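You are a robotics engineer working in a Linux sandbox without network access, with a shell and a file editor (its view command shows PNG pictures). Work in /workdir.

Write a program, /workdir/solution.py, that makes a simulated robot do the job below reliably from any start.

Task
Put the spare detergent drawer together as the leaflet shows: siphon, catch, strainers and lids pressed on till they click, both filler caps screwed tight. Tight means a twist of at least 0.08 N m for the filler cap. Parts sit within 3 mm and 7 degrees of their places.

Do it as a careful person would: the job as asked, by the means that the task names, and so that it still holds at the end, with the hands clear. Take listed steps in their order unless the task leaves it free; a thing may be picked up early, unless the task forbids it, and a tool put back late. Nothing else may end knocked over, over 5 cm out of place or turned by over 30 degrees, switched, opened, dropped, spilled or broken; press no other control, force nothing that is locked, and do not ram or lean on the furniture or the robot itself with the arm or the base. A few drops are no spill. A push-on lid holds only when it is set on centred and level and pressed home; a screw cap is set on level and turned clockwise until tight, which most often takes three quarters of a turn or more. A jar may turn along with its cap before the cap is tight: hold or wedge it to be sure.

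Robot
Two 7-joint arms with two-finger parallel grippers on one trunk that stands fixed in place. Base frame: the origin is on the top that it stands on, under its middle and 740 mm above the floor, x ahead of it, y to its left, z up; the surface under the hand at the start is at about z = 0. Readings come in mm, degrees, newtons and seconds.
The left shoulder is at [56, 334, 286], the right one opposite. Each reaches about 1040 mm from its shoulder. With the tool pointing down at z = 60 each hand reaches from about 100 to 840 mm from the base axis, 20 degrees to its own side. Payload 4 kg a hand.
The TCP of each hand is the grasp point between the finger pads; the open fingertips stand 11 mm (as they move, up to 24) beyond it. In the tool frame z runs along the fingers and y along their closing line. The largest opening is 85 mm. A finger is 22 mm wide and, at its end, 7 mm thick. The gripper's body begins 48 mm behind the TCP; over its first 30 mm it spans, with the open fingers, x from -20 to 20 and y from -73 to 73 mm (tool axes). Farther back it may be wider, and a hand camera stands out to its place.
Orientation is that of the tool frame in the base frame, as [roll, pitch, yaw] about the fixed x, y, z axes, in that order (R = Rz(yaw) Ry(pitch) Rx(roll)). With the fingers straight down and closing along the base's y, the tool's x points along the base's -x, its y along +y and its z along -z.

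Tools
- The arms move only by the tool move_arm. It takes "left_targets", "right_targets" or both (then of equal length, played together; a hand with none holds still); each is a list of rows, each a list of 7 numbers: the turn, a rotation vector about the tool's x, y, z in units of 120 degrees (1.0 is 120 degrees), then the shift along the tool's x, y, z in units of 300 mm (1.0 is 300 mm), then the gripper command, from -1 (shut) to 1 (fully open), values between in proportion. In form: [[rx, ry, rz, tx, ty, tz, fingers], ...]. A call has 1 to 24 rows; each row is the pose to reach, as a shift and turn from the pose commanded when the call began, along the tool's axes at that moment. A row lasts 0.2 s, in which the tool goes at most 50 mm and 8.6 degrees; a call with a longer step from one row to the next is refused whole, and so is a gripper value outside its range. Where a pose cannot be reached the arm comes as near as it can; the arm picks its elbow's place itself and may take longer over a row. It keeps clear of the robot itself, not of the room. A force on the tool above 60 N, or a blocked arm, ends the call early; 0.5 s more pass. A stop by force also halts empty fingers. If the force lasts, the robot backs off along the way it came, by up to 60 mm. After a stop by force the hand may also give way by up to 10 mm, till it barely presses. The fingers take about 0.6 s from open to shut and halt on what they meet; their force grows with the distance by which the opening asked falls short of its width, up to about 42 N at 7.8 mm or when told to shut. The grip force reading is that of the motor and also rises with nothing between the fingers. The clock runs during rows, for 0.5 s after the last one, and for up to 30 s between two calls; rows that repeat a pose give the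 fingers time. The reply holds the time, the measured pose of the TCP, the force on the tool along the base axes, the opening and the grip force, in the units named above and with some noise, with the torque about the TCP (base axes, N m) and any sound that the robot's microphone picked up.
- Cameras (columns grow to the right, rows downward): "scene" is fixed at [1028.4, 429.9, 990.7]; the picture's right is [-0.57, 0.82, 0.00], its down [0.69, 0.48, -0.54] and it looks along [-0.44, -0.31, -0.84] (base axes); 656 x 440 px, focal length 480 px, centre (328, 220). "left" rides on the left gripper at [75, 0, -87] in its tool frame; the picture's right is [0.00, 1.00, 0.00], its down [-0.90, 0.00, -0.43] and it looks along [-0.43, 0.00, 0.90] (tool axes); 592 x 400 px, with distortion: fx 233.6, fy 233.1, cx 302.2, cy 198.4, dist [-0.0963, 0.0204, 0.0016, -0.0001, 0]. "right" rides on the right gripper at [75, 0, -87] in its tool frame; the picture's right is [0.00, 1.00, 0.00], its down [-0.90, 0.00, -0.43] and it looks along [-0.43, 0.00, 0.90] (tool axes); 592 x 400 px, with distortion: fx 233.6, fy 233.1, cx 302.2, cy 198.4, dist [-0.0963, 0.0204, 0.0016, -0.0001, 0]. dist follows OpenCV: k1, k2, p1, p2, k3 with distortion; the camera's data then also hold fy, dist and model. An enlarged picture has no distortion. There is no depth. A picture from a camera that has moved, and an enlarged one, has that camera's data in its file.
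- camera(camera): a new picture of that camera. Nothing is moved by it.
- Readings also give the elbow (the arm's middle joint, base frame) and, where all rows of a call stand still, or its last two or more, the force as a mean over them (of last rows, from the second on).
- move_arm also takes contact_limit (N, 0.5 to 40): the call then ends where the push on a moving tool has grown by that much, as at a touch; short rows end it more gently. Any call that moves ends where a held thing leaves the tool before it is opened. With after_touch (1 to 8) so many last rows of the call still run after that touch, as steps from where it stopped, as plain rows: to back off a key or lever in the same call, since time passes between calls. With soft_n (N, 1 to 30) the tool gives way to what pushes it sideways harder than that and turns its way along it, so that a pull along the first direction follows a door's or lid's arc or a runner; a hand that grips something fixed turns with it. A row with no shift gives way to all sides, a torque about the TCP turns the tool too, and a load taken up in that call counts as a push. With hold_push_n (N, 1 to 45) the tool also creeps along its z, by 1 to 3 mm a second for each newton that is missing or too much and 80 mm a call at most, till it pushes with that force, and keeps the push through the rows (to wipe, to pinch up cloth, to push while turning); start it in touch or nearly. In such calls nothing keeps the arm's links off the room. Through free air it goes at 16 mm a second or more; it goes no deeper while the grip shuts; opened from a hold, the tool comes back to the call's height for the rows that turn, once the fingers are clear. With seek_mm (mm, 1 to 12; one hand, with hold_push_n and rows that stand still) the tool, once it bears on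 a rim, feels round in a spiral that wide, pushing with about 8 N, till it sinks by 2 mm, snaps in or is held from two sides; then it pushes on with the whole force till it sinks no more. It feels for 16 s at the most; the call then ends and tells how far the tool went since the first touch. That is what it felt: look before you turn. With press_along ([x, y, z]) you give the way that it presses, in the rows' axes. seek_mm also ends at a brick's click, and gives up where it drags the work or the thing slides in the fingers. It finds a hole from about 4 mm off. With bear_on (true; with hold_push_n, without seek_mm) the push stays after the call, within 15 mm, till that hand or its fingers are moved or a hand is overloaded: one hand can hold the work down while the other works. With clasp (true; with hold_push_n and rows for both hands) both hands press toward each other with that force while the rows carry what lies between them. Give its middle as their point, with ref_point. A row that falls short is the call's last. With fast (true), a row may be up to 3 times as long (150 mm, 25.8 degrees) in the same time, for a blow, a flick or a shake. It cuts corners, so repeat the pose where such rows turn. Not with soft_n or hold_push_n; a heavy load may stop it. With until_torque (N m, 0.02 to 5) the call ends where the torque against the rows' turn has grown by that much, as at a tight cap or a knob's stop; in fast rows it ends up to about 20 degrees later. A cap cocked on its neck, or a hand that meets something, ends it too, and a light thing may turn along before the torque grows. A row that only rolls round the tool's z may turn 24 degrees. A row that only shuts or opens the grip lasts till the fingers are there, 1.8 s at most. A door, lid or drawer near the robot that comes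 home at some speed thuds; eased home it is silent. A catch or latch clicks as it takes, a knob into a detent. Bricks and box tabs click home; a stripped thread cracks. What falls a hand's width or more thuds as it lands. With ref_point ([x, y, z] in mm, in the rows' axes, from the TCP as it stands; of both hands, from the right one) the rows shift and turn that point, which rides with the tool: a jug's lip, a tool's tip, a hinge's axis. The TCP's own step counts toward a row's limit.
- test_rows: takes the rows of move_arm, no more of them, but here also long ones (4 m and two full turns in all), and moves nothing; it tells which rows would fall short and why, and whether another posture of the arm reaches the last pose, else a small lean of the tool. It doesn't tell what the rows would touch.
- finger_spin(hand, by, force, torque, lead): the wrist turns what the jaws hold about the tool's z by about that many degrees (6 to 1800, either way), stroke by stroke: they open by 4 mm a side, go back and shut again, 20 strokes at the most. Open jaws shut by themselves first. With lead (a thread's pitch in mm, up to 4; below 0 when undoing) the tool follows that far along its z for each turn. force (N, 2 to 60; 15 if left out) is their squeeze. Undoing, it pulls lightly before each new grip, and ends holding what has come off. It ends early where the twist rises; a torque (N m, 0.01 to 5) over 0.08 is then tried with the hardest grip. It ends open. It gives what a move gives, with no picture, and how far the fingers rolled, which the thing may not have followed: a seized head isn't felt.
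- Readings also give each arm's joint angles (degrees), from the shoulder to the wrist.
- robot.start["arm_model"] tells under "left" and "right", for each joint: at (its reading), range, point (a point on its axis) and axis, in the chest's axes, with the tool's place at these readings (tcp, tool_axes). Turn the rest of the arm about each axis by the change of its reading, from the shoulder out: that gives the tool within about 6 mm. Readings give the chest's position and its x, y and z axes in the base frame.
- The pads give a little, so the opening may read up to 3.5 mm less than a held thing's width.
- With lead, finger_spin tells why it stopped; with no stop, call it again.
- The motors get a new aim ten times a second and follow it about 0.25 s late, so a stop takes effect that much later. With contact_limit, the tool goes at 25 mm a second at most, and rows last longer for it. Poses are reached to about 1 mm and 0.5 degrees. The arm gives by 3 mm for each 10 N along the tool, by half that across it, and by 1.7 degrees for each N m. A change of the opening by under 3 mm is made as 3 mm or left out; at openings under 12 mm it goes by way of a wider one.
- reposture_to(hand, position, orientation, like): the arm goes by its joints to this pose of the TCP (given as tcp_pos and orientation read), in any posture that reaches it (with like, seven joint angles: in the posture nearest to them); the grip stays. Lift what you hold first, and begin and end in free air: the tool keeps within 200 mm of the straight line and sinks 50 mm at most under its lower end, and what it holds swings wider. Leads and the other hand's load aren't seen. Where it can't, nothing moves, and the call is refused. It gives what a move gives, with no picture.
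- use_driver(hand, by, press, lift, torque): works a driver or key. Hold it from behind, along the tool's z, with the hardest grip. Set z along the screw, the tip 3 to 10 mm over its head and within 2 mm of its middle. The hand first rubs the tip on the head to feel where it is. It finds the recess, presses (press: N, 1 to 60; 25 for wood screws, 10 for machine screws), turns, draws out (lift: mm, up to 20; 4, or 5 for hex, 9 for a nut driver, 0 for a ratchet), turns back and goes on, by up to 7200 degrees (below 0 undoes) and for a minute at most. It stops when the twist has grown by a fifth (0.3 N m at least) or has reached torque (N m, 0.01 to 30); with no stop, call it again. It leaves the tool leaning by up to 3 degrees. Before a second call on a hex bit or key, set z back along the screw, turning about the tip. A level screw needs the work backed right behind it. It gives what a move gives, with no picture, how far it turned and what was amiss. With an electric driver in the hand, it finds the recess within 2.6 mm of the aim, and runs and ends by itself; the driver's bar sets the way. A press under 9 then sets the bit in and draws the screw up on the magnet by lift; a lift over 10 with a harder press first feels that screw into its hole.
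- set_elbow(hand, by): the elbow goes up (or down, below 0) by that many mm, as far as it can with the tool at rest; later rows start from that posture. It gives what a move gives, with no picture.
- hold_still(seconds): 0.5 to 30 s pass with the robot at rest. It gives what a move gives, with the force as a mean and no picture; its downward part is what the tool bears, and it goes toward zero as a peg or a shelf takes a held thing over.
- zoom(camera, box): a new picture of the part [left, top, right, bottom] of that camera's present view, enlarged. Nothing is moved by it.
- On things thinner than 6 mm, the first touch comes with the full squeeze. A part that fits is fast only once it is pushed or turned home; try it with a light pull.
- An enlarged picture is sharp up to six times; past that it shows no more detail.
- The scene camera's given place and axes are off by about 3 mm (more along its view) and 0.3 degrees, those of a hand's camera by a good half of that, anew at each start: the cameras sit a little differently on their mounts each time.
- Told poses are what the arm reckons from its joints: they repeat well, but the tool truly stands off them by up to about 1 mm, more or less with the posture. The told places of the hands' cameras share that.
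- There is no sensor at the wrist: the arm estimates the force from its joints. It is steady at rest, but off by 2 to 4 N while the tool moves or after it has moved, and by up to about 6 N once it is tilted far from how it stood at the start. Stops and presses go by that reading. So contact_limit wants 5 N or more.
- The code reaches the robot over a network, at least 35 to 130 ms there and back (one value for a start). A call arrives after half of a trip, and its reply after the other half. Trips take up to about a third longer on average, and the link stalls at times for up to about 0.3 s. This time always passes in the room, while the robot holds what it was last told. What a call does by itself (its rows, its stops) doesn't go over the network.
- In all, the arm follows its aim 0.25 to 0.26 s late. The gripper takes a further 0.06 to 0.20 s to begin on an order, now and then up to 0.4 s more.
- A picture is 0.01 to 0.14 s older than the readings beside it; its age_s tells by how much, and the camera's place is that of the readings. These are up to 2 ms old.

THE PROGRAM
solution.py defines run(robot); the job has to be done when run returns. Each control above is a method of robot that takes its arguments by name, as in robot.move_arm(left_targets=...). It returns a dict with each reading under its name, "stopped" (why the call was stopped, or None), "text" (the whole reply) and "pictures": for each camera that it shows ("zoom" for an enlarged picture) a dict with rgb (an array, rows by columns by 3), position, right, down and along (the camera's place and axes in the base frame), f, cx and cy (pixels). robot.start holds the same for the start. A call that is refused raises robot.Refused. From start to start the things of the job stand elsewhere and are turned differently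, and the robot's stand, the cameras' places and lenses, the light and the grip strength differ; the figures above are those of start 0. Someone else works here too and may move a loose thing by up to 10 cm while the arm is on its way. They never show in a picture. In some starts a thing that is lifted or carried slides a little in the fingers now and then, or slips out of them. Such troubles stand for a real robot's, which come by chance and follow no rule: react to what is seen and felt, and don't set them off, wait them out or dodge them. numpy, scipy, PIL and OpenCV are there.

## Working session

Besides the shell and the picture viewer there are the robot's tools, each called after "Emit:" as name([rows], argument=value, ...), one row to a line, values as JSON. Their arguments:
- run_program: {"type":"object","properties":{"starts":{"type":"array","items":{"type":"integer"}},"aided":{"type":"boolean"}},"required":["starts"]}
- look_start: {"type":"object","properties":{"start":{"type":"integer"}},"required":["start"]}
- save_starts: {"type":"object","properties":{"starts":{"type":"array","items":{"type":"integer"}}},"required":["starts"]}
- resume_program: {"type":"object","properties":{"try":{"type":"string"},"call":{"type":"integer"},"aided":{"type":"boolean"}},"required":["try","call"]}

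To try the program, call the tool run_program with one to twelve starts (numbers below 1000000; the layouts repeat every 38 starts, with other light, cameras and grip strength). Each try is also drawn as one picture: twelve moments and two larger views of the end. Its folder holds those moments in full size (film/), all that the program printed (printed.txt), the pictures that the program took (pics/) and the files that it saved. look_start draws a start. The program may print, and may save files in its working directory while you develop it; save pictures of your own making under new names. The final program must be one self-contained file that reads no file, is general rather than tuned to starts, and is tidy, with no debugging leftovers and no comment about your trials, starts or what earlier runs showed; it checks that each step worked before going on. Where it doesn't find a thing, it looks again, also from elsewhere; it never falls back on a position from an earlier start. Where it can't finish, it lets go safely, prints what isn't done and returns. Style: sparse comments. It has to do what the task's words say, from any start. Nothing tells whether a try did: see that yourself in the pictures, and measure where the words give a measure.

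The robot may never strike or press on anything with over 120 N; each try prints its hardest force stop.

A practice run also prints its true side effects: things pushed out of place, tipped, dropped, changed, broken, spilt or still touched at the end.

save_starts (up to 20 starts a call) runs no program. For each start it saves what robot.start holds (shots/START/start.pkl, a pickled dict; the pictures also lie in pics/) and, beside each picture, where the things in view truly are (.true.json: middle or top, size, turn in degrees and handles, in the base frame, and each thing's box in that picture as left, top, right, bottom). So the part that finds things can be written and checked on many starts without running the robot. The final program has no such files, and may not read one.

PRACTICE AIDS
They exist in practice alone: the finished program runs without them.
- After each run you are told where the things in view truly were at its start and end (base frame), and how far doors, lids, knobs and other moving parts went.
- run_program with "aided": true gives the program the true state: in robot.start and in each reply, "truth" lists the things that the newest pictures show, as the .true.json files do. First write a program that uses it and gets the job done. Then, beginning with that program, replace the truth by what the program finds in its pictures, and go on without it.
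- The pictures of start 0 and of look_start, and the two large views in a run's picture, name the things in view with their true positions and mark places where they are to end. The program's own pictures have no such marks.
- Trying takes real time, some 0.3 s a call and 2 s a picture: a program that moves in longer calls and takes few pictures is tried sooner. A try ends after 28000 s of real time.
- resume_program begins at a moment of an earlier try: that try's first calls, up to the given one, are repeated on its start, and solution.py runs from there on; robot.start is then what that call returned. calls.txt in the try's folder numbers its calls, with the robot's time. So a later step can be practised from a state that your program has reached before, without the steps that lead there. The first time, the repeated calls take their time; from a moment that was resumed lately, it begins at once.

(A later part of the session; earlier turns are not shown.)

```bash
cd /workdir && grep -n "take detergent tank" runs/062_start526/log.txt | head -3; awk '$1>225 && $1<330' runs/062_start526/log.txt | cut -c1-200; cat src/h_sight.py
```

```text
104: 273.3 #242 take detergent tank cost 3 left
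106: 278.1 #249 take detergent tank cost 15 left
108: 282.9 #256 take detergent tank cost 3 left
 225.7   fit36 check_load siphon cap s=0.67 n=0.70 d=[-0.6 0.3 -0.2] r=[0.2 0.2 -0.1]
 225.7   fit37 check_load siphon cap s=0.72 n=0.70 d=[-0.3 -0.1 -0.7] r=[0.1 -0.1 -0.2]
 225.7 #209 hand_over siphon cap
 233.1   fit38 check_load siphon cap s=0.71 n=0.60 d=[-0.1 0.4 1. ] r=[0.5 0.3 -0.3]
 233.1   fit39 check_load siphon cap s=0.82 n=0.59 d=[-0.7 0.9 0.3] r=[0.1 0.2 -0.1]
 239.4   fit40 hand_over siphon cap s=0.75 n=0.66 d=[-1.4 2. -0.2] r=[-0.4 -0.2 0.3]
 241.9   fit41 hand_over siphon cap s=0.78 n=0.67 d=[0.1 0.2 -0.1] r=[-0.1 -0.  0.1]
 247.5   fit42 check_load siphon cap s=0.63 n=0.72 d=[0.6 -1.9 0.3] r=[-0.1 0.1 0. ]
 247.5   fit43 check_load siphon cap s=0.63 n=0.72 d=[0.6 -2.  0.3] r=[-0.1 0.1 0.1]
 247.5 #222 insert siphon cap
 247.5 #222 make_way right
 255.1   fit44 check_load siphon cap s=0.65 n=0.72 d=[-1.6 -1.3 -0. ] r=[0. 0.1 0. ]
 255.1   fit45 check_load siphon cap s=0.65 n=0.72 d=[-1.6 -1.3 0. ] r=[0. 0.2 0.1]
 255.1   fit46 check_drawer s=0.72 n=2.39 d=[-1.9 0.6 -0.5] r=[-0.  0.  0.2]
 259.3   #229 cont=18 off [-0.3 -0.1 41.9] F [-1.  -1.3  0.3] M [0.06, -0.25, 0.01] o 21.5
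 259.3   fit47 check_load siphon cap s=0.64 n=0.72 d=[-1.5 -1.4 0. ] r=[0.  0.1 -0. ]
 259.3   fit48 check_load siphon cap s=0.64 n=0.72 d=[-1.4 -1.3 0.2] r=[-0.1 0.2 0. ]
 259.3   fit49 check_drawer s=0.73 n=1.79 d=[0.2 -0.2 -0.4] r=[-0. 0. 0.]
 261.1   #233 cont=18 off [-0.1  0.1 34.3] F [ 0.6 -0.9 -0.6] M [0.07, 0.04, -0.06] o 21.5
 262.9   #234 cont=6 off [-0.1  0.5 27. ] F [ 0.4 -1.2  0.5] M [0.16, 0.0, 0.12] o 21.5
 265.1   #235 cont=8 off [-0.  -0.3  1.5] F [-1.1 -0.6  3.1] M [0.05, -0.24, 0.11] o 21.5
 265.1 #235 press left
 267.2   #236 hold=12 off [ 0.4 -0.3  1.3] F [-2.5  1.4 11.6] M [0.15, -0.16, 0.11] o 21.5
 269.2   #237 move_arm  {'heard': 'snap'}
 269.2   #237 hold=20 off [ 0.1 -0.1  0.2] F [-3.9  1.9 20. ] M [0.09, -0.23, -0.01] o 21.5
 270.6   #238 hold=8 off [ 0.2 -0.1  0.3] F [-2.8  1.1  8.2] M [-0.08, -0.39, 0.02] o 21.5
 273.3   fit50 check_drawer s=0.87 n=2.84 d=[-0.7 1. -0.4] r=[-0.  0.  0.4]
 273.3 #242 take detergent tank cost 3 left
 278.1    scan left detergent t:+0.94 d=[-1.   0.3 -0. ] a=180
 278.1 #249 take detergent tank cost 15 left
 282.9    scan left detergent t:+0.93 d=[-0.  -0.6  0. ] a=180
 282.9 #256 take detergent tank cost 3 left
 287.5    scan left detergent t:+0.94 d=[ 0.   0.3 -0. ] a=180
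 287.5 #263 take detergent tank cost 15 left
 292.4    scan left detergent t:+0.94 d=[-0.  -0.1 -0. ] a=180
 292.4 #269 take detergent tank cost 3 left
 297.0    scan left detergent t:+0.94 d=[-0.2  0.3  0. ] a=180
 297.0 #276 take detergent tank cost 15 left
 301.9    scan left detergent t:+0.94 d=[ 0.3 -0.1  0. ] a=180
 301.9 #282 take detergent tank cost 3 left
 306.2    scan left detergent t:+0.95 d=[-0.3 -0.1 -0.1] a=180
 306.2 #288 take detergent tank cost 15 left
 310.9    scan left detergent t:+0.94 d=[ 0.2 -0.   0. ] a=180
 310.9 #294 take detergent tank cost 4 left
 315.4    scan left detergent t:+0.95 d=[ 0.1  0.1 -0. ] a=180
 315.4 #301 take detergent tank cost 15 left
 320.2    scan left detergent t:+0.93 d=[ 0.  -0.2  0. ] a=180
 320.2 #308 take detergent tank cost 4 left
 324.8    scan left detergent t:+0.94 d=[-0.   0.2 -0. ] a=180
 324.8 #314 take detergent tank cost 15 left
 329.7    scan left detergent t:+0.94 d=[ 0.  -0.1  0. ] a=180
 329.7 #320 take detergent tank cost 4 left


# ---------------------------------------------------------------- getting about

class Motion:
    def __init__(self, robot):
        self.robot = robot
        self.hands = left, right = Hand(robot, 'left'), Hand(robot, 'right')
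        left.other, right.other = right, left
        self.leaflet, self.tray, self.block, self.parts = the_things()
        self.things = [self.tray, self.block] + self.parts
        self.room = Room(self.hands, self.leaflet, self.things)

    def rise(self, hand, height=TRAVEL):
        lift = height - lowest(hand.boxes().at(hand.T))[0]
        goal = shifted(hand.aim, lift * Z)
        if lift > 2 and (reply := hand.feel(goal))['stopped']:
            hand.expect(reply, goal)

    def travel(self, hand, T, q, then=None):
        """Go through free air to a tool pose; the other arm makes way for it and for the pose that follows."""
        room, q = self.room, hand.arm.follow(q, T, 6)[0]
        if np.abs(q - hand.q).max() < 6 and hand.is_at(T, 25):
            return hand.move(T)
        ends = q if then is None else np.r_[q, hand.arm.follow(q, then, 6)[0]]
        meeting = hand.other.load is not None
        free = meeting or hand.body(ends).gap(room.other_arm(hand, 25)).min() > 15
        way = room.route(hand, q[0]) if free else None
        for entangled in (False, True):
            if way is None and entangled:
                self.make_way(hand, room.other_arm(hand, 0))
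            if way is None and not meeting:
                self.make_way(hand.other, hand.body(np.r_[np.linspace(hand.q, q[0], 4)[1:3], ends]).flat())
            if way is None and (entangled or not meeting):
                way = room.route(hand, q[0])
        if way is None:
            hand.missed.append(T)
            raise Trouble(f'the {hand.name} hand has no free way')
        try:
            for posture in way:
                hand.swing(posture)
        except Trouble:
            hand.missed.append(T)
            raise

    def make_way(self, hand, avoid):
        for refuge in self.room.refuges(hand, avoid)[:5]:
            way = self.room.route(hand, refuge)
            if way is not None:
                for posture in way:
                    hand.swing(posture)
                return


# ---------------------------------------------------------------- finding and measuring

def levelled(T):
    return pose(turn(Z, np.degrees(np.arctan2(T[1, 0], T[0, 0]))), np.r_[T[:2, 3], 0])


def around(shape, T, margin):
    return apply(T, shape.middle + CORNERS * ((shape.high - shape.low) / 2 + margin))


class Sight(Motion):
    SHARP = 0.48  # the score of edges that show a known thing even in a shadow

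    def measure(self, thing, views, prior, start=None, **options):
        """Fit a thing's shape to some views, the other known things being in the way."""
        start = thing.T if start is None else start
        found = fit(thing.shape, start, views, prior, thing.kind.tint, self.room.screens([thing]), **options)
        if thing.kind.turns > 4:
            middle = apply(found.T, thing.shape.middle)
            R = aligned(start[:3, 2], found.T[:3, 2]) @ start[:3, :3]
            found.T = pose(R, middle - R @ thing.shape.middle)
        return found

    def is_reversed(self, thing, found, views):
        """Whether a thing's mouth is not at the end where a fit has it."""
        if thing.kind.mouth is None or found.score < 0.3:
            return False
        own, other = (hollowness(thing.kind, T, views[0], self.room.screens([thing]), facing)
                      for T, facing in ((found.T, 0.45), (found.T @ thing.kind.flip, 0.3)))
        return own < 0.1 or other > (0.25 if thing.tumbled else 0.35)

    def settled(self, thing, T, eye):
        """The nearest way to lie on the table, or on what is underneath, in the same line of sight."""
        middle, turns = apply(T, thing.shape.middle), (T @ thing.kind.symmetries)[:, :3, :3]
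        rest, R = max(itertools.product(thing.kind.rests, turns), key=lambda pair: pair[0][2, :3] @ pair[1][2])
        R = aligned(R @ rest[2, :3], Z) @ R
        levels = np.arange(0, max(lowest(thing.shape.boxes.at(T))[0], 0) + 6, 0.25)
        column = balls(middle * (1, 1, 0) + levels[:, None, None] * Z, 0)
        inside = column.gap(self.room.obstacles(thing, clutter=False)) < 0
        height = levels[inside].max(initial=0) + apply(rest, thing.shape.middle)[2]
        return pose(R, middle + (height - middle[2]) * (eye - middle) / (eye - middle)[2] - R @ thing.shape.middle)

    def locate(self, thing, views, start, doubt, **options):
        """Fit a thing that lies near a pose; one that has tumbled may also lean on other things."""
        shift, measure = doubt * probe_depth(thing.kind), functools.partial(self.measure, thing, views, **options)
        flat = spread((shift, shift, 0.2), (0.2, 0.2, 50 * shift / thing.shape.reach))
        fits = [measure(flat, start)]
        if not thing.tumbled:
            return fits[0]
        fits += [measure(spread((shift, shift, lean), 1.5 * lean), start) for lean in (2, 9)]
        fits.sort(key=lambda found: -found.score)
        lying = measure(flat, self.settled(thing, fits[0].T, views[0].eye))
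        for found in fits:
            boxes = thing.shape.boxes.at(found.T)
            leans = -8 < boxes.gap(self.room.obstacles(thing))[0] < 3
            alike = (np.abs(found.T - lying.T)[2] < (0.15, 0.15, 0.15, 5)).all()
            if lowest(boxes)[0] > -5 and found.score > lying.score + 0.08 + 0.1 * alike + 0.15 * (not leans):
                return found
        return lying

    def identify(self, thing, views, start, doubt=1.3, **options):
        """Measure a thing that lies near a pose, and rate the result by edges and colour."""
        found = self.locate(thing, views, start, doubt, **options)
        if self.is_reversed(thing, found, views):
            found = self.locate(thing, views, found.T @ thing.kind.flip, 0.6, **options)
            found.score *= 0.5 if self.is_reversed(thing, found, views) else 1
        return self.rated(thing, found, views)

    def vessel_round(self, thing, T):
        """The tank or the tray in which a small thing at a pose lies, if any."""
        vessels = (t for t in self.things[::-1] if t.kind.is_vessel and t.known and thing.kind.is_small)
        return next((t for t in vessels if t.encloses(apply(T, thing.shape.middle))), None)

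    def rated(self, thing, found, views):
        vessel = self.vessel_round(thing, found.T) if thing.tumbled else None
        found.worth = found.score * stands_out(thing.kind, found.T, views, self.room.screens([thing]), vessel)
        return found

    def reconsider(self, thing, found, view):
        """Try a tumbled thing rolled about its long axis, in all the views that have shown it there."""
        middle, axis = apply(found.T, thing.shape.middle), (thing.shape.high - thing.shape.low).argmax()
        earlier = [(seen, T) for seen, T in thing.glimpses
                   if np.linalg.norm(apply(T, thing.shape.middle) - middle) < thing.shape.reach][-2:]
        views, options = [view] + [seen for seen, _ in earlier], {'wobble': 0.7 * bool(earlier)}
        rolls = range(0, 360, 360 if axis == 2 and thing.kind.turns > 4 else 30)
        starts = [twisted(found.T, np.r_[0, 0, 0, np.radians(roll) * found.T[:3, axis]], middle) for roll in rolls]
        shift = probe_depth(thing.kind)
        fits = [self.rated(thing, self.measure(thing, views, spread((shift, shift, 9), 10), T, **options), views)
                for T in starts + [T for _, T in earlier]]
        fits.sort(key=lambda other: -other.worth)
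        best = max((self.identify(thing, views, T, 0.6, **options) for T in (found.T, fits[0].T, fits[:2][-1].T)),
                   key=lambda other: other.worth)
        return best if best.worth > 0.6 * found.worth else found

    def remeasure(self, thing, view):
        """Measure the things next to a tumbled one, which it may have knocked aside."""
        for other in self.things:
            if other.known and other.base is None and not other.tumbled:
                group, shape = self.built() if other is self.tray else ([other], other.shape)
                if thing.shape.boxes.at(thing.T).gap(shape.boxes.at(other.T), 30.0)[0] < 30:
                    stayed, *moved = (fit(shape, other.T, [view], spread((by, by, 0), (0, 0, 40 * by / shape.reach)),
                                          None, self.room.screens(group)) for by in (0.7, 4, 12))
                    best = max(moved, key=lambda found: found.score)
                    if best.seen > 0.3 and best.score > max(stayed.score + 0.12, 0.45):
                        other.put(best.T)

    def calibrate(self, hand):
        """Find how the camera sits on its mount from where it sees the open finger pads."""
        pads = pad_shape(85)
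        views = [hand.look(apply(hand.T, solid.points * (1.3, 1, 1) + 3 * s * Y))
                 for solid, s in zip(pads.solids, (1, -1))]
        links = Shape([block(30, (44 * s, 63 * s), (-50, -28)) for s in (1, -1)], step=20)
        for view in views:
            view.blockers = [(links, hand.T)]
        found = max((fit(pads, hand.T @ pose(p=(x, 0, z)), views, spread(1.5, 0.1))
                     for x in (-2, 2) for z in (-5, -2.5, 0, 2.5, 5)), key=lambda found: found.score)
        hand.calibrated = found.score > 0.7
        if hand.calibrated:
            hand.mount = inverse(views[0].told) @ hand.T @ inverse(found.T) @ views[0].T

    def overview(self):
        """Whole pictures from all three cameras."""
        height, width = self.robot.start['pictures']['scene']['rgb'].shape[:2]
        picture = self.robot.zoom(camera='scene', box=[0, 0, width, height])['pictures']['zoom']
        arms = [piece for hand in self.hands for piece in hand.blockers()]
        scene = View(picture, blockers=arms, balance=table_balance(View(picture, blockers=arms)))
        return [hand.look() for hand in self.hands] + [scene]

    def find_large(self):
        views = self.overview()
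        for thing in (self.leaflet, self.tray):
            if not thing.known:
                masks = [uncovered(view, self.room.screens()) for view in views]
                guesses = sightings(thing.kind, views, masks, most=12)
                fits = [self.identify(thing, views, T, wobble=3.0) for T in guesses]
                best = max((found for found in fits if found.score > 0.43), key=lambda found: found.worth, default=None)
                if best is None or best.worth < LIKELY:
                    return
                thing.put(best.T)
                thing.trust = 1.0
                self.room.take_in(thing)

    def check_ends(self, views):
        """Settle which way round the tray stands by its fittings alone."""
        tray, prior = self.tray, spread((3, 3, 0), (0, 0, 1.5))
        ways = [self.measure(tray, views, prior, tray.T @ pose(turn(Z, angle)), wobble=1.0).T for angle in (0, 180)]
        screens = self.room.screens([tray])
        fits = [fit(tray_fittings(), T, views, spread(0.3), None, screens + [(tray.shape, T)], 1.0) for T in ways]
        tray.put(ways[np.argmax([found.score for found in fits])])

    def guesses(self, thing, whole, mask):
        """Poses at which a view may show a thing; one that has tumbled may lie in any way, and on other things."""
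        if not thing.tumbled:
            return sightings(thing.kind, [whole], [mask])
        unlike = [t for t in self.things if t.kind.tint is not thing.kind.tint and t is not self.block]
        mask = uncovered(whole, self.room.screens(unlike))
        spot = functools.partial(sightings, thing.kind, [whole], [mask], len(thing.kind.rests))
        raised, others = [T for level in (25, 45, 66) for T in spot(4, level)], self.room.obstacles(clutter=False)
        return spot(10) + [T for T in raised if thing.shape.boxes.at(T).gap(others)[0] < 12]

    def scan(self, hand, whole, things):
        """Find things in a hand's view, the large ones first; those that were known are found anew or lost."""
        close_up = functools.cache(lambda x, y, z, size: hand.look(np.array([x, y, z]) + CORNERS * (size, size, 20)))
        for group in ([t for t in things if t.kind.is_small == small] for small in (False, True)):
            former = [(thing, thing.T, thing.trust) for thing in group if thing.known]
            guesses = [(thing, twisted(T, np.r_[0, 0, 0, 0, 0, angle], thing.middle))
                       for thing, T, _ in former for angle in (0, np.pi)]
            for thing in group:
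                thing.forget()
                thing.looks += 1
            mask = uncovered(whole, self.room.screens()) if group else None
            for thing in {thing.kind: thing for thing in group}.values():
                guesses += [(thing, T) for T in self.guesses(thing, whole, mask)]
            fits = []
            for thing, T in guesses:
                centre = np.round(apply(T, thing.shape.middle) / 20) * 20
                view = close_up(*centre, 50 if thing.kind.is_small else 110)
                fits.append((self.identify(thing, [view], T), thing.kind, view))
            for found, kind, view in sorted(fits, key=lambda entry: -entry[0].worth * entry[0].seen ** 0.5):
                thing = next((t for t in group if t.kind is kind and not t.known), None)
                if thing and thing.tumbled and found.worth > LIKELY:
                    found = self.reconsider(thing, found, view)
                knocked = thing and thing.tumbled and found.worth > SURE
                shoved = [t for t in self.things if knocked and t.kind.tint is not kind.tint]
                overlap = -kind.shape.boxes.at(found.T).gap(self.room.obstacles(*shoved, clutter=False))[0]
                before = sum(trust for old, T, trust in former if old.kind is kind
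                             and np.linalg.norm(apply(T, kind.shape.middle) - apply(found.T, kind.shape.middle)) < 8)
                if thing and overlap < 8 and (found.worth > LIKELY or before > SURE and found.score > self.SHARP):
                    thing.put(found.T)
                    thing.worth, thing.trust = found.worth, before + found.worth
                    self.room.take_in(thing)
                    if thing.tumbled:
                        thing.glimpses.append((view, found.T))
                        self.remeasure(thing, whole)

    def lookout(self, spots, weights, heights):
        """The free hand, tool pose and posture that bring most of some weighted spots into view."""
        room, random, choices = self.room, np.random.default_rng(int(weights.sum() * 1e3)), []
        for hand in (hand for hand in self.hands if hand.load is None):
            count = 400
            tools = np.tile(np.eye(4), (count, 1, 1))
            tools[:, :3, :3] = Rotation.from_euler('xyz', random.uniform((160, -20, 0), (200, 20, 360), (count, 3)),
                                                   degrees=True).as_matrix()
            tools[:, :2, 3] = spots[random.choice(len(spots), count, p=weights / weights.sum()), :2]
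            tools[:, :3, 3] += np.c_[random.normal(0, 150, (count, 2)), random.uniform(*heights, count)]
            gripper = hand.boxes().at(tools)
            cost, q = room.postures(hand, tools)
            cost[np.minimum(gripper.gap(room.tall()), room.wall_gap(gripper, False)) < 18] = np.inf
            view, screens = View(hand.lens), room.screens()
            for k in np.flatnonzero(cost < 4)[:25]:
                view.T, view.blockers = tools[k] @ CAMERA, hand.blockers(q[k]) + hand.other.blockers()
                gain = weights @ self.in_sight(view, spots, screens)
                choices.append((gain / (8 + cost[k] + np.abs(q[k] - hand.q).max() / 25), hand, tools[k], q[k]))
        if not choices:
            raise Trouble('there is no place to look from')
        return max(choices, key=lambda choice: choice[0])[1:]

    def in_sight(self, view, spots, screens):
        """How well a view shows each spot, from 0 to 1."""
        seen = view.sees(spots, screens) & view.inside(view.project(spots), 25)
        return seen * np.clip((SIGHT - np.linalg.norm(spots - view.eye, axis=1)) / 250, 0, 1)

    def search(self, wanted, centre, radius, heights, views):
        """Look from one new place after another, adding to the views so far, until the wanted things are found."""
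        spots = table_grid(40) + 10 * Z
        weights = 1 / (1 + (np.linalg.norm(spots - centre, axis=1) / radius) ** 4)
        weights *= np.min([np.linalg.norm(spots - hand.arm.shoulder, axis=1) for hand in self.hands], 0) < 1050
        for attempt in range(16):
            if all(thing.trust > SURE for thing in wanted):
                break
            screens = self.room.screens()
            unseen = weights * np.prod([1 - 0.8 * self.in_sight(view, spots, screens) for view in views], 0)
            unseen *= 1 if any(not thing.known for thing in wanted) else 0.01
            for thing in (t for t in wanted if t.known and t.trust <= SURE):
                unseen += 2 * (np.linalg.norm((spots - thing.middle)[:, :2], axis=1) < thing.shape.reach + 40)
            hand, T, q = self.lookout(spots, unseen * (1 + 1e-3 * attempt), heights)
            try:
                self.travel(hand, T, q)
            except Trouble:
                continue
            views.append(self.look_round(hand))
            for thing in wanted:
                if thing.tumbled and thing.trust < SURE - 0.025 * attempt:
                    thing.forget()
                thing.tumbled |= attempt > 6 and not thing.known
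        if not all(thing.known for thing in wanted):
            raise Trouble('not found: ' + ', '.join(thing.name for thing in wanted if not thing.known))

    def look_round(self, hand):
        if not hand.calibrated and hand.opening > 84:
            self.calibrate(hand)
        view = hand.look()
        if not self.tray.known:
            self.find_large()
        else:
            doubtful = [t for t in self.things if t.known and t.trust <= SURE and t.base is None
                        and self.in_sight(view, around(t.shape, t.T, 0), self.room.screens([t])).mean() > 0.3]
            self.scan(hand, view, [t for t in self.things if t.local is None] + doubtful)
        return view

    def survey(self):
        """Find everything on the table."""
        for hand in self.hands:
            hand.set_fingers(85)
            hand.feel(shifted(hand.T, max(420 - hand.T[2, 3], 0) * Z))
            hand.balance = table_balance(hand.look())
            self.calibrate(hand)
        self.find_large()
        self.search([self.tray], np.mean([hand.T[:3, 3] for hand in self.hands], 0) * (1, 1, 0), 450, (330, 440), [])
        views = [self.look_round(hand) for hand in self.hands]
        with contextlib.suppress(Trouble):  # what is missing is looked for again when it is needed
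            self.search(self.parts, self.tray.middle, 450, (330, 440), views)
        self.check_ends(views)
        for view in views:
            self.note_clutter(view)
        for a, b in itertools.combinations(self.parts, 2):
            if a.kind is b.kind and a.known and b.known and (a.middle - b.middle) @ (a.home - b.home)[:3, 3] < 0:
                a.local, b.local = b.local, a.local

    def note_clutter(self, view):
        """Keep clear of whatever else is brightly coloured; wood and floor tiles are not."""
        spots = table_grid(25) + 20 * Z
        pixels = view.project(spots)
        mask = cv2.erode(uncovered(view, self.room.screens()).astype(np.float32), np.ones((13, 13)))
        gaudy = (chroma(view.colours(pixels, 2.5))[1] > 0.25) & (sample(mask, pixels) > 0.5)
        gaudy &= (self.in_sight(view, spots, ()) > 0) & (balls(spots[:, None], 0).gap(self.room.obstacles(), 40.0) > 25)
        if gaudy.any():
            self.room.clutter.append(balls(spots[gaudy], 24))

    def check_load(self, hand):
        """See how the held part sits in the fingers: as it was taken, unless it has clearly slid."""
        part, axes = hand.load, hand.T[:3, :3]
        views, start = [hand.look(around(part.shape, part.T, 10))], hand.T @ part.gripped
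        firm = spread((1.2, 0.3, 0.15), (0.5, 1.2, 0.5), axes @ np.c_[np.cross(Y, part.sure), Y, part.sure])
        found = self.measure(part, views, firm, start)
        fall = unit(-Z + axes[:, 1] * axes[2, 1])
        for doubt, good in ((1, 0.85), (3, 0.5)):
            if found.score < good:
                prior = np.c_[spread((doubt, 0.3, doubt), (1, 8 * doubt, 1), axes), np.r_[4 * fall, 0, 0, 0]]
                slid = self.measure(part, views, prior, start)
                if slid.score > found.score + (0.03 if part.mishaps else 0.12):
                    found, part.gripped = slid, inverse(hand.T) @ slid.T
        if found.score < 0.3:
            raise Trouble(f'the {part.name} does not sit in the fingers as it should')
        self.note_hold(part, found, views)

    def note_hold(self, part, found, views):
        part.put(found.T, part.base)
        if self.is_reversed(part, found, views):
            part.put(self.measure(part, views, spread(0.5, 0.3), found.T @ part.kind.flip).T, part.base)
            part.gripped = part.local
            raise Trouble(f'the {part.name} is the other way round')

    def built(self):
        """The things that make up the drawer so far, and their shape in the tray's frame."""
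        built = [t for t in self.things if t is self.tray or t.fast and (t.parent.fast or t.parent is self.tray)]
        return built, Shape.joined([(t.shape, (inverse(self.tray.T) @ t.T)[:3, 3]) for t in built])

    def check_drawer(self, hand, part):
        """Measure the drawer as far as it is built, and then what the part goes on."""
        tray, parent, mouth = self.tray, part.parent, part.home[:3, 3] + part.entry * Z
        views = [hand.look(mouth + CORNERS * (size, size, 10)) for size in (110, 45)]
        built, drawer = self.built()
        screens, best = self.room.screens(built), Fit(tray.T)
        for shift, swing in ((1.5, 0.7), (8, 5)):
            prior = spread((shift, shift, 0.5), (0.15, 0.15, swing))
            found = fit(drawer, levelled(tray.T), views, prior, white if len(built) < 4 else None, screens)
            best = found if found.score > best.score + 0.05 else best
            if best.score > 0.55:
                break
        if best.score < 0.35:
            views, prior = self.overview(), spread((12, 12, 0), (0, 0, 8))
            starts = [shifted(tray.T, step) for step in table_grid(35, (-105, 106), (-105, 106))]
            fits = [fit(drawer, levelled(T), views, prior, None, screens, wobble=3.0) for T in starts]
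            tray.put(max(fits, key=lambda found: found.score).T)
            raise Trouble('the drawer is not where it was')
        tray.put(best.T)
        if parent is not tray:
            found = self.measure(parent, views, spread((0.5, 0.5, 0.1), (0, 0, 0.2)))
            if found.score > 0.5:
                tray.put(found.T @ inverse(parent.T) @ tray.T)
```

```bash
cd /workdir && cat src/e_hand.py; cat dev/spy.py; cat dev/replay.py
```

```text
# ---------------------------------------------------------------- one hand of the robot

CAMERA = pose(np.c_[Y, turn(Y, -25.5) @ -X, turn(Y, -25.5) @ Z], (75, 0, -87))


class Trouble(Exception):
    """A step did not go as planned."""


class Refusal(Trouble):
    """The robot would not make a move."""


class Hand:
    def __init__(self, robot, name):
        start = robot.start
        self.robot, self.name, self.other = robot, name, None
        self.arm = Arm(start['arm_model'][name], pose(np.array(start['chest axes']).T, start['chest position']))
        self.lens = start['pictures'][name]
        self.mount, self.balance = np.eye(4), np.ones(3)
        self.load, self.held_width = None, 0.0
        self.fingers, self.clicks, self.calibrated = 1.0, 0, False
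        self.missed = []  # poses that the hand has failed to reach
        self.read(start)
        self.aim = self.T

    def read(self, reply):
        angles, position, self.q, self.force, self.moment = (
            np.array(reply[f'{self.name}_{key}'], float)
            for key in ('orientation', 'tcp_pos', 'joint angles', 'force', 'moment'))
        self.opening = float(reply[f'{self.name}_opening'])
        self.T = pose(Rotation.from_euler('xyz', angles, degrees=True).as_matrix(), position)

    def call(self, tool, aim=None, **arguments):
        """Run a tool of the robot and keep track of the pose that it is commanded to."""
        try:
            reply = getattr(self.robot, tool)(**arguments)
        except self.robot.Refused as refusal:
            raise Refusal(f'{tool} was refused: {refusal}')
        self.read(reply)
        self.other.read(reply)
        heard = str(reply.get('heard'))
        self.clicks += ('snap' in heard or 'click' in heard) - ('pop' in heard)
        self.aim = aim if aim is not None and not reply['stopped'] and self.is_at(aim, 1.5) else self.T
        self.check_hold()
        self.other.check_hold()
        return reply

    def check_hold(self):
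        if self.load and self.opening < self.held_width - 5:
            part, self.load = self.load, None
            if part.base is self:
                part.forget()
            raise Trouble(f'the {part.name} has slipped from the {self.name} hand')

    def is_at(self, T, slack):
        return np.linalg.norm(T[:3, 3] - self.T[:3, 3]) < slack and angle_between(T, self.T) < slack

    def rows(self, T, step=40.0, stay=0):
        change = inverse(self.aim) @ T
        swing = Rotation.from_matrix(change[:3, :3]).as_rotvec(degrees=True)
        count = int(max(np.linalg.norm(change[:3, 3]) / step, np.linalg.norm(swing) / 7)) + 1
        shares = np.minimum(np.arange(1, min(count + stay, 24) + 1) / min(count, 24), 1)
        return [[*map(float, share * np.r_[swing / 120, change[:3, 3] / 300]), self.fingers] for share in shares]

    def feel(self, T, step=40.0, stay=0, **options):
        """A straight move that may end early."""
        return self.call('move_arm', T, **{f'{self.name}_targets': self.rows(T, step, stay)}, **options)

    def move(self, T, step=40.0, **options):
        reply = self.feel(T, step, **options)
        if not reply['stopped'] and not self.is_at(T, 2):
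            reply = self.feel(T, step, **options)
        self.expect(reply, T)

    def approach(self, T):
        """A move toward or among things, which ends if it meets one."""
        self.move(T, 20, contact_limit=18)

    def push(self, force, rows=7, roll=0.0, aside=0.0):
        """Press straight down with a force, perhaps rolling or shifting; the hand then still presses."""
        targets = self.rows(shifted(self.aim @ pose(turn(Z, roll)), aside), stay=rows - 1)
        return self.call('move_arm', **{f'{self.name}_targets': targets},
                         hold_push_n=force, press_along=(-self.T[2, :3]).tolist())

    def expect(self, reply, T):
        if reply['stopped'] or not self.is_at(T, 4):
            self.missed.append(T)
            raise Trouble(f'the {self.name} hand did not arrive: {reply["stopped"] or "out of reach"}')

    def set_fingers(self, opening):
        self.fingers = float(np.clip(opening / 42.5 - 1, -1, 1))

    def grip(self, opening):
        self.set_fingers(opening)
        return self.feel(self.aim)

    def swing(self, goal, splits=5):
        """Go to a posture on a straight line in joint space, in pieces that the robot accepts."""
        shares = np.linspace(0, 1, 9)[:, None]
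        path = self.q + shares * (goal - self.q)
        tools = self.arm.forward(path)[2]
        places = tools[:, :3, 3]
        bow = np.linalg.norm(places - places[0] - shares * (places[-1] - places[0]), axis=1).max()
        angles = Rotation.from_matrix(tools[-1, :3, :3]).as_euler('xyz', degrees=True)
        reply = None
        if bow < 150 and places[:, 2].min() > places[[0, -1], 2].min() - 30:
            with contextlib.suppress(Refusal):
                reply = self.call('reposture_to', tools[-1], hand=self.name, position=places[-1].tolist(),
                                  orientation=angles.tolist(), like=goal.tolist())
        if reply:
            self.expect(reply, tools[-1])
        elif splits and np.abs(goal - self.q).max() > 15:
            self.swing(path[4], splits - 1)
            self.swing(goal, splits - 1)
        else:
            self.move(tools[-1])

    def boxes(self):
        """The gripper and its load, in the tool frame."""
        gripper = gripper_boxes(int(min(max(self.opening, 0), 85)))
        return gripper + self.load.shape.boxes.at(self.load.local, 2) if self.load else gripper

    def body(self, q):
        links, T = self.arm.links(q)
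        return links + self.boxes().at(T)

    def blockers(self, q=None):
        """The shapes and poses of what the arm hides from a camera."""
        points, _, tools = self.arm.forward(self.q if q is None else q)
        T = self.T if q is None else tools[0]
        joints = [points[0, 1] * (1, 1, 0), *points[0, [1, 3, 5]], apply(T, -160 * Z)]
        limbs = [(limb_shape(round(np.linalg.norm(b - a), -1)), pose(aligned(Z, unit(b - a)), a))
                 for a, b in zip(joints, joints[1:])]
        return [(finger_shape(int(np.clip(self.opening, 0, 85))), T)] + limbs

    def look(self, points=None):
        """A picture from the hand's camera, enlarged round some points or whole."""
        size = np.array(self.lens['rgb'].shape[1::-1], float)
        low, high = np.zeros(2), size
        if points is not None:
            local = apply(inverse(self.T @ CAMERA @ self.mount), points)
            flat = np.clip(local[:, :2] / np.maximum(local[:, 2:], 1), -1.4, 1.4)
            r2 = (flat ** 2).sum(1, keepdims=True)
            bent = flat * (1 + self.lens['dist'][0] * r2 + self.lens['dist'][1] * r2 ** 2)
            pixels = np.clip(bent * self.lens['f'] + (self.lens['cx'], self.lens['cy']), 0, size)
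            half = size / 2 * max((np.ptp(pixels, axis=0) / size).max(), 1 / 6)
            middle = np.clip((pixels.min(0) + pixels.max(0)) / 2, half, size - half)
            low, high = middle - half, middle + half
        picture = self.robot.zoom(camera=self.name, box=np.r_[low, high].round(1).tolist())['pictures']['zoom']
        view = View(picture, self.mount, balance=self.balance)
        self.T = view.told @ inverse(CAMERA)
        view.blockers = self.blockers() + self.other.blockers()
        return view
import time,pickle,os,traceback,sys,base64
np.set_printoptions(precision=1,suppress=True,linewidth=200)
_LOG=open('log.txt','w'); _N=[0]; _T=[0.]; _TRUTH={}; _CALLS=[0]; _VERB=[0]
def log(*a): print(f'{_T[0]:6.1f}',*a,file=_LOG,flush=True)
def _draw(view,items,others=()):
    im=(255*(np.clip(view.rgb,0,255)/255)**.7).astype(np.uint8)[:,:,::-1].copy()
    for shape,T in items:
        at,al,out,ln,rim=shape.edges_from(apply(inverse(T),view.eye)); at=apply(T,at)
        if not len(at): continue
        s=view.sees(at,others); px=view.project(at[s])
        for (u,v),r in zip(px,rim[s]): cv2.circle(im,(int(u*16),int(v*16)),12,(0,0,255) if r else (0,255,255),-1,cv2.LINE_AA,4)
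    return im
_fit=fit
def fit(shape,start,views,prior,tint=None,others=(),*a,**k):
    F=_fit(shape,start,views,prior,tint,others,*a,**k)
    fr=sys._getframe(1); th=fr.f_locals.get('thing'); up=fr.f_back if fr.f_code.co_name=='measure' else fr
    while up.f_code.co_name.startswith('<'): up=up.f_back
    who=up.f_code.co_name
    if who in _QUIET: return F
    _N[0]+=1; d=apply(F.T,shape.middle)-apply(start,shape.middle)
    log(f'   fit{_N[0]} {who} {th.name[:14] if th else ""} s={F.score:.2f} n={F.seen:.2f} d={d} r={Rotation.from_matrix(F.T[:3,:3]@start[:3,:3].T).as_rotvec(degrees=True)}'.replace('  ',' ').replace('[ ','['))
    cv2.imwrite(f'fit{_N[0]:03d}.jpg',np.hstack([_draw(v,[(shape,F.T)],others)[:399] for v in views[:2]]))
    return F
_QUIET=("identify","calibrate","locate","reconsider","remeasure")
_ident=Sight.identify
def identify(self,thing,views,start,*a,**k):
    F=_ident(self,thing,views,start,*a,**k)
    if sys._getframe(1).f_code.co_name=='take':
        _N[0]+=1; log(f'   fit{_N[0]} low s={F.score:.2f} w={F.worth:.2f} d={apply(F.T,thing.shape.middle)-thing.middle}'); cv2.imwrite(f'fit{_N[0]:03d}.jpg',_draw(views[0],[(thing.shape,F.T)]))
    return F
Sight.identify=identify
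_scan=Sight.scan
def scan(self,hand,whole,things,*a):
    old={t:(t.T,t.trust,t.middle) for t in things if t.known}; _scan(self,hand,whole,things,*a)
    log('   scan',hand.name,*[t.name[:11]+(':LOST' if not t.known else f':{t.trust:.2f}' if t not in old else f':{t.trust-old[t][1]:+.2f} d={t.middle-old[t][2]} a={angle_between(old[t][0]@t.kind.symmetries,t.T).min():.0f}') for t in things if t.known or t in old])
Sight.scan=scan
_KEYS={'stopped','text','time','chest position','chest axes','stops so far','pictures','truth'}
class Spy:
    def __init__(self,robot): self._r=robot; self.start=robot.start; self.Refused=robot.Refused
    def __getattr__(self,name):
        f=getattr(self._r,name)
        def g(**k):
            try: r=f(**k)
            except self.Refused as e: log('  REFUSED',name,str(e)[:200]); raise
            _CALLS[0]+=1; _T[0]=r.get('time',_T[0])
            extra={a:b for a,b in r.items() if a not in _KEYS and not a.startswith(('left','right','stopped'))}
            if name not in('zoom','camera') and (r['stopped'] and 'by as much as was asked' not in r['stopped'] or extra): log(f'  #{_CALLS[0]}',name,str(r['stopped'] or '')[:110].replace('the force on the tool changed by as much as was asked','TOUCH').split('; the comm')[0],extra or '')
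            for t in r.get('truth',[]): _TRUTH.setdefault(t['name'],{})[0]=t
            return r
        return g
_init=Job.__init__
def _ji(self,robot): _init(self,Spy(robot))
Job.__init__=_ji
_call=Hand.call
def call(self,tool,aim=None,**k):
    r=_call(self,tool,aim,**k)
    opt={a:b for a,b in k.items() if a in('contact_limit','hold_push_n','seek_mm','until_torque','by','torque','soft_n')}
    if opt and (self.load or 'hold_push_n' in opt):
        log(f'  #{_CALLS[0]}',*[f'{a[:4]}={b}' for a,b in opt.items()],'off',self.load.offset if self.load else self.T[:3,3],'F',self.force,'M',r[self.name+'_moment'],'o',self.opening)
    return r
Hand.call=call
def _all(job): return [job.leaflet]+job.things+list(job.hands)
def dump(job):
    A=_all(job)
    def enc(v):
        return ('@',A.index(v)) if isinstance(v,(Thing,Hand)) else ('B',v.poses,v.half,np.array(v.margin)) if isinstance(v,Boxes) else [enc(x) for x in v] if isinstance(v,list) else v
    skip=('glimpses','seat','entry','play','kind','shape','robot','arm','lens','hands','things','parts','room','fixtures','mast')
    st=[{k:enc(v) for k,v in vars(o).items() if k not in skip} for o in A+[job.room,job]]
    s={k:v for k,v in job.robot.start.items() if k not in('pictures','truth')}
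    s['pictures']={c:{k:(v.shape if k=='rgb' else v) for k,v in p.items()} for c,p in job.robot.start['pictures'].items()}
    pickle.dump((st,s,_CALLS[0]),open(f'state{_CALLS[0]:04d}.pkl','wb'))
def restore(robot,blob):
    st,s,_CALLS[0]=pickle.loads(base64.b64decode(blob))
    for p in s['pictures'].values(): p['rgb']=np.zeros(p['rgb'],np.uint8)
    robot.start=s; job=Job(robot); A=_all(job)
    def dec(v):
        if isinstance(v,tuple) and len(v) and isinstance(v[0],str): return A[v[1]] if v[0]=='@' else Boxes(*v[1:]) if v[0]=='B' else v
        return [dec(x) for x in v] if isinstance(v,list) else v
    for o,d in zip(A+[job.room,job],st): vars(o).update({k:dec(v) for k,v in d.items() if k not in('seat','entry','play')})
    return job
def _wrap(name,save):
    f=getattr(Job,name)
    def g(self,*a,**k):
        if save: dump(self)
        log(f'#{_CALLS[0]}',name,*[x.name for x in a if hasattr(x,'name')],*[f'cost {x.cost:.0f} {x.take.hand.name}' for x in a if isinstance(x,Leg)]); return f(self,*a,**k)
    setattr(Job,name,g)
for _n in('is_tight','take','pour','get_out','put_aside','work_free','hand_over','set_down','insert','make_way','slide_drawer','withdraw','press','press_on_top','screw','search','recover','survey','inspect'):
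    if hasattr(Job,_n): _wrap(_n,_n not in('make_way','is_tight','press','press_on_top','screw'))
_ti=Trouble.__init__
def _tr(self,*a): log('  TROUBLE',*a); Exception.__init__(self,*a)
Trouble.__init__=_tr
# offline scans on the pictures of a try
exec(open('/workdir/dev/off.py').read())
fit=_fit; Sight.scan=_scan; Sight.identify=_ident
def groups(R,a,b):
    L=[l.split() for l in open(R+'/calls.txt')]; G=[]
    for i,l in enumerate(L):
        if l[3]=='zoom' and a<=int(l[0])<=b:
            if L[i-1][3]!='zoom' or not G: G.append([])
            G[-1].append(int(l[0]))
    return G
def rig(job,R,zs,hand,op=58):
    views=[View(pic(R,n),hand.mount,balance=hand.balance) for n in zs]
    hand.T=views[0].told@inverse(CAMERA)
    for v in views: v.blockers=[(finger_shape(int(op)),hand.T)]
    def look(points=None):
        if points is None: return views[0]
        ok=[v for v in views if v.inside(v.project(points.mean(0)[None]),40).all()] or views[:1]
        return max(ok,key=lambda v:(v.inside(v.project(points),-15).sum(),-np.linalg.norm(v.project(points.mean(0))-v.size/2)/50+v.f/100))
    hand.look=look
    return views
def which(job,R,n):
    p=pic(R,n); f=p['f']
    return min(job.hands,key=lambda h:abs(f/h.lens['f']-round(f/h.lens['f'],1))+abs(p['cx']-h.lens['cx'])/100)
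def tilt_of(T): return np.degrees(np.arccos(np.clip(T[2,2],-1,1)))
def sheet(ims,cols=4,sc=.6):
    ims=[cv2.resize(i,None,fx=sc,fy=sc,interpolation=cv2.INTER_AREA) for i in ims]
    while len(ims)%cols: ims.append(np.zeros_like(ims[0]))
    cv2.imwrite('/tmp/m.png',np.vstack([np.hstack(ims[i:i+cols]) for i in range(0,len(ims),cols)]))
```

```bash
cd /workdir && sed -n 242,262p runs/062_start526/calls.txt | cut -c1-150; ls runs/062_start526/pics | awk -F_ '$1>=243 && $1<=262' | head -40; grep -n "def hollowness" -A32 src/c_vision.py src/g_search.py; cat dev/off.py
```

```text
242 273.5 s zoom
243 276.9 s reposture_to
244 278.1 s move_arm
245 278.3 s zoom
246 278.5 s zoom
247 278.9 s zoom
248 279.2 s zoom
249 279.5 s zoom
250 282.1 s reposture_to
251 282.9 s move_arm
252 283.0 s zoom
253 283.3 s zoom
254 283.6 s zoom
255 283.8 s zoom
256 284.0 s zoom
257 286.7 s reposture_to
258 287.5 s move_arm
259 287.6 s zoom
260 287.9 s zoom
261 288.3 s zoom
262 288.6 s zoom
245_zoom.json
245_zoom.png
247_zoom.json
247_zoom.png
253_zoom.json
253_zoom.png
256_zoom.json
256_zoom.png
257_zoom.json
257_zoom.png
258_zoom.json
258_zoom.png
262_zoom.json
262_zoom.png
src/g_search.py:127:def hollowness(kind, T, view, others, least_facing):
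src/g_search.py-128-    """How much darker a view shows a thing's mouth than its rim; NaN where it does not show them."""
src/g_search.py-129-    pairs, facing = apply(T, kind.mouth), np.sign(kind.mouth[0, 0, 2] - 1) * T[:3, 2]
src/g_search.py-130-    pairs = pairs[view.sees(pairs[:, 0], others) & view.sees(pairs[:, 1], others)
src/g_search.py-131-                  & (unit(view.eye - pairs[:, 1]) @ facing > least_facing)]
src/g_search.py-132-    if len(pairs) < 12:
src/g_search.py-133-        return np.nan
src/g_search.py-134-    levels = np.log(view.colours(view.project(pairs), 1).sum(-1) + 20)
src/g_search.py-135-    return np.median(levels[:, 0] - levels[:, 1])
# offline restore of a saved state: job=state('runs/013_start22/state0070.pkl')
exec(open('/workdir/dev/lib.py').read())
import base64
os.makedirs('/tmp/w',exist_ok=True); os.chdir('/tmp/w'); exec(open('/workdir/dev/spy.py').read()); os.chdir('/workdir')
def dump(job): pass
def log(*a): print(*a)
class FakeRobot:
    class Refused(Exception): pass
def state(path): return restore(FakeRobot(),base64.b64encode(open(path,'rb').read()))
import functools
@functools.cache
def picmap(r):
    calls=[int(l.split()[0]) for l in open(r+'/calls.txt') if 'zoom' in l]
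    fs=sorted(glob.glob(r+'/pics/*_zoom.json'),key=lambda f:int(f.split('/')[-1].split('_')[0]))
    return dict(zip(calls[::-1],fs[::-1]))
def pic(r,n):
    f=picmap(r)[n]; d=json.load(open(f)); d['rgb']=cv2.imread(f[:-4]+'png')[:,:,::-1]; return d
```

```bash
cd /workdir && ls runs/062_start526/pics/*zoom.png | wc -l; grep -c zoom runs/062_start526/calls.txt; grep -n "mouth" src/*.py | cut -c1-170; python3 - <<'E'
import cv2,glob,numpy as np
fs=sorted(glob.glob('runs/062_start526/pics/*_zoom.png'),key=lambda f:int(f.split('/')[-1].split('_')[0]))
print([f.split('/')[-1][:3] for f in fs][-170:])
E
```

```text
330
330
src/b_parts.py:114:    A thing that is open at one end has a mouth: points on its rim, and as many inside it.
src/b_parts.py:117:    def __init__(self, shape, tint, turns=1, downs=(-Z,), zones=(), coloured=None, mouth=None, waist=None,
src/b_parts.py:120:        self.mouth = mouth and np.stack(mouth, 1)
src/b_parts.py:193:    mouth = circle(0.75 * diameter, 0), circle(0.2 * diameter, 0)
src/b_parts.py:194:    return Kind(Shape([lathe(profile)], marks, 1.5), tint, 24, (-Y, -Z, Z), zones, ends, mouth)
src/b_parts.py:205:    mouth = [[(s * x, y, 60) for s in (1, -1) for y in np.linspace(-0.45, 0.45, 20) * length] for x in (23.2, 14)]
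src/b_parts.py:206:    return Kind(Shape(solids), tint, 2, (-Z, -X, Z), zones, mouth=mouth, is_vessel=True)
src/b_parts.py:217:    return Kind(shape, tint, 2, (-Z, Z, (-6, 0, 7)), zones, mouth=(circle(20.5, 22.5), circle(9, 22.5)), waist=8.5)
src/b_parts.py:225:    return Kind(shape, white, 24, (-Z, Z, -Y), zones, mouth=(circle(29, 0), circle(20, 0)))
src/g_search.py:128:    """How much darker a view shows a thing's mouth than its rim; NaN where it does not show them."""
src/g_search.py:129:    pairs, facing = apply(T, kind.mouth), np.sign(kind.mouth[0, 0, 2] - 1) * T[:3, 2]
src/h_sight.py:79:        """Whether a thing's mouth is not at the end where a fit has it."""
src/h_sight.py:80:        if thing.kind.mouth is None or found.score < 0.3:
src/h_sight.py:375:        tray, parent, mouth = self.tray, part.parent, part.home[:3, 3] + part.entry * Z
src/h_sight.py:376:        views = [hand.look(mouth + CORNERS * (size, size, 10)) for size in (110, 45)]
['301', '302', '303', '306', '307', '308', '309', '310', '313', '314', '315', '316', '320', '321', '322', '323', '326', '327', '328', '329', '332', '333', '334', '335', '336', '339', '340', '341', '342', '343', '347', '348', '349', '350', '353', '354', '355', '356', '359', '360', '361', '362', '363', '366', '367', '368', '369', '373', '374', '375', '376', '379', '380', '381', '382', '385', '386', '387', '388', '393', '394', '395', '396', '399', '404', '405', '406', '407', '408', '413', '414', '415', '416', '419', '424', '425', '426', '427', '428', '433', '434', '435', '436', '439', '444', '445', '446', '447', '448', '453', '454', '455', '456', '459', '464', '465', '466', '467', '468', '473', '474', '475', '476', '479', '484', '485', '486', '487', '488', '492', '493', '494', '495', '499', '504', '505', '506', '507', '508', '512',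 '513', '514', '515', '519', '524', '525', '526', '527', '528', '532', '533', '534', '535', '538', '544', '545', '546', '547', '551', '552', '553', '554', '558', '559', '560', '561', '565', '566', '567', '568', '573', '574', '575', '576', '577', '581', '582', '583', '584', '587', '592', '593', '594', '595', '596', '601', '602', '603', '604', '607']
```

```bash
cd /workdir && cat > /tmp/a1.py <<'E'
exec(open('/workdir/dev/replay.py').read())
R='runs/062_start526'
ims=[]
for n in (245,246,247,248,249,252,253,254,255,256,259,260):
    p=pic(R,n); ims.append(p['rgb'][:,:,::-1].copy())
sheet([cv2.resize(i,(592,400)) for i in ims],4,.7)
E
OPENBLAS_NUM_THREADS=1 python3 /tmp/a1.py; sed -n 196,228p src/b_parts.py
```

```text
def tank_kind(length, tint):
    solids = [block(48, length - 2, (0, 3)), lathe([(8, 2), (8, 15.5), (6, 16.5)])]
    for s in (1, -1):
        solids += [block((25 * s, 22 * s), length - 2, (0, 60), 1.2),
                   block(48, (s * length / 2, s * (length / 2 - 3)), (0, 60), 1.2)]
    sides, places = (50, 110, (0, 60)), (0, -length / 5, length / 5)
    zones = [(sides, X, Z, (44,), places, 0, 45), (sides, X, -Z, (-18,), places, 0, 30),
             (((22, 25), 110, (0, 60)), Z, X, (8,), places, 1, 30)]
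    mouth = [[(s * x, y, 60) for s in (1, -1) for y in np.linspace(-0.45, 0.45, 20) * length] for x in (23.2, 14)]
    return Kind(Shape(solids), tint, 2, (-Z, -X, Z), zones, mouth=mouth, is_vessel=True)


def lid_kind(length, tint):
    plug = np.vstack([oblong(43, length - 7, 7), oblong(43, length - 7, 2), oblong(39, length - 7, 0)])
    top = np.vstack([oblong(48.4 - a, length - 1.6 - b, z) for a, b in ((0, 6), (2, 2), (6, 0)) for z in (7.3, 9.7)])
    shape = Shape([Solid(top, 0.8), Solid(plug), lathe([(24, 8), (24, 21.3), (22, 22.5)])], [(circle(18, 22.5), Z)])
    neck, plate, places = (0, 24, (11, 21)), (50, 130, (7, 10)), (0, -45, 45)
    zones = [(neck, Y, Z, (12,), (0,), 0, 45), (neck, Y, Z, (12,), (0,), 0.7, 45, (45, 90, 135)),
             (plate, X, Z, (1.5,), places, 3), (plate, X, -Z, (-15,), places, 1, 30),
             (((8, 21), 130, (0, 10.5)), Z, X, (10,), places[1:], 5, 30)]
    return Kind(shape, tint, 2, (-Z, Z, (-6, 0, 7)), zones, mouth=(circle(20.5, 22.5), circle(9, 22.5)), waist=8.5)


def cap_kind():
    shape = Shape([lathe([(34, 0), (34, 12.8), (31.4, 16)])], [(circle(24.3, 0), -Z)], 2)
    line = (35, 0, (0, 14))
    zones = [(line, X, Z, (1.8,)), (line, X, -Z, (-14.2,)), (line, X, Y, (-9,)),
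             (line, X, Z, (7,), (0,), AWKWARD, 15), (line, X, -Z, (-8,), (0,), AWKWARD, 15)]
    return Kind(shape, white, 24, (-Z, Z, -Y), zones, mouth=(circle(29, 0), circle(20, 0)))


def front_kind():
```

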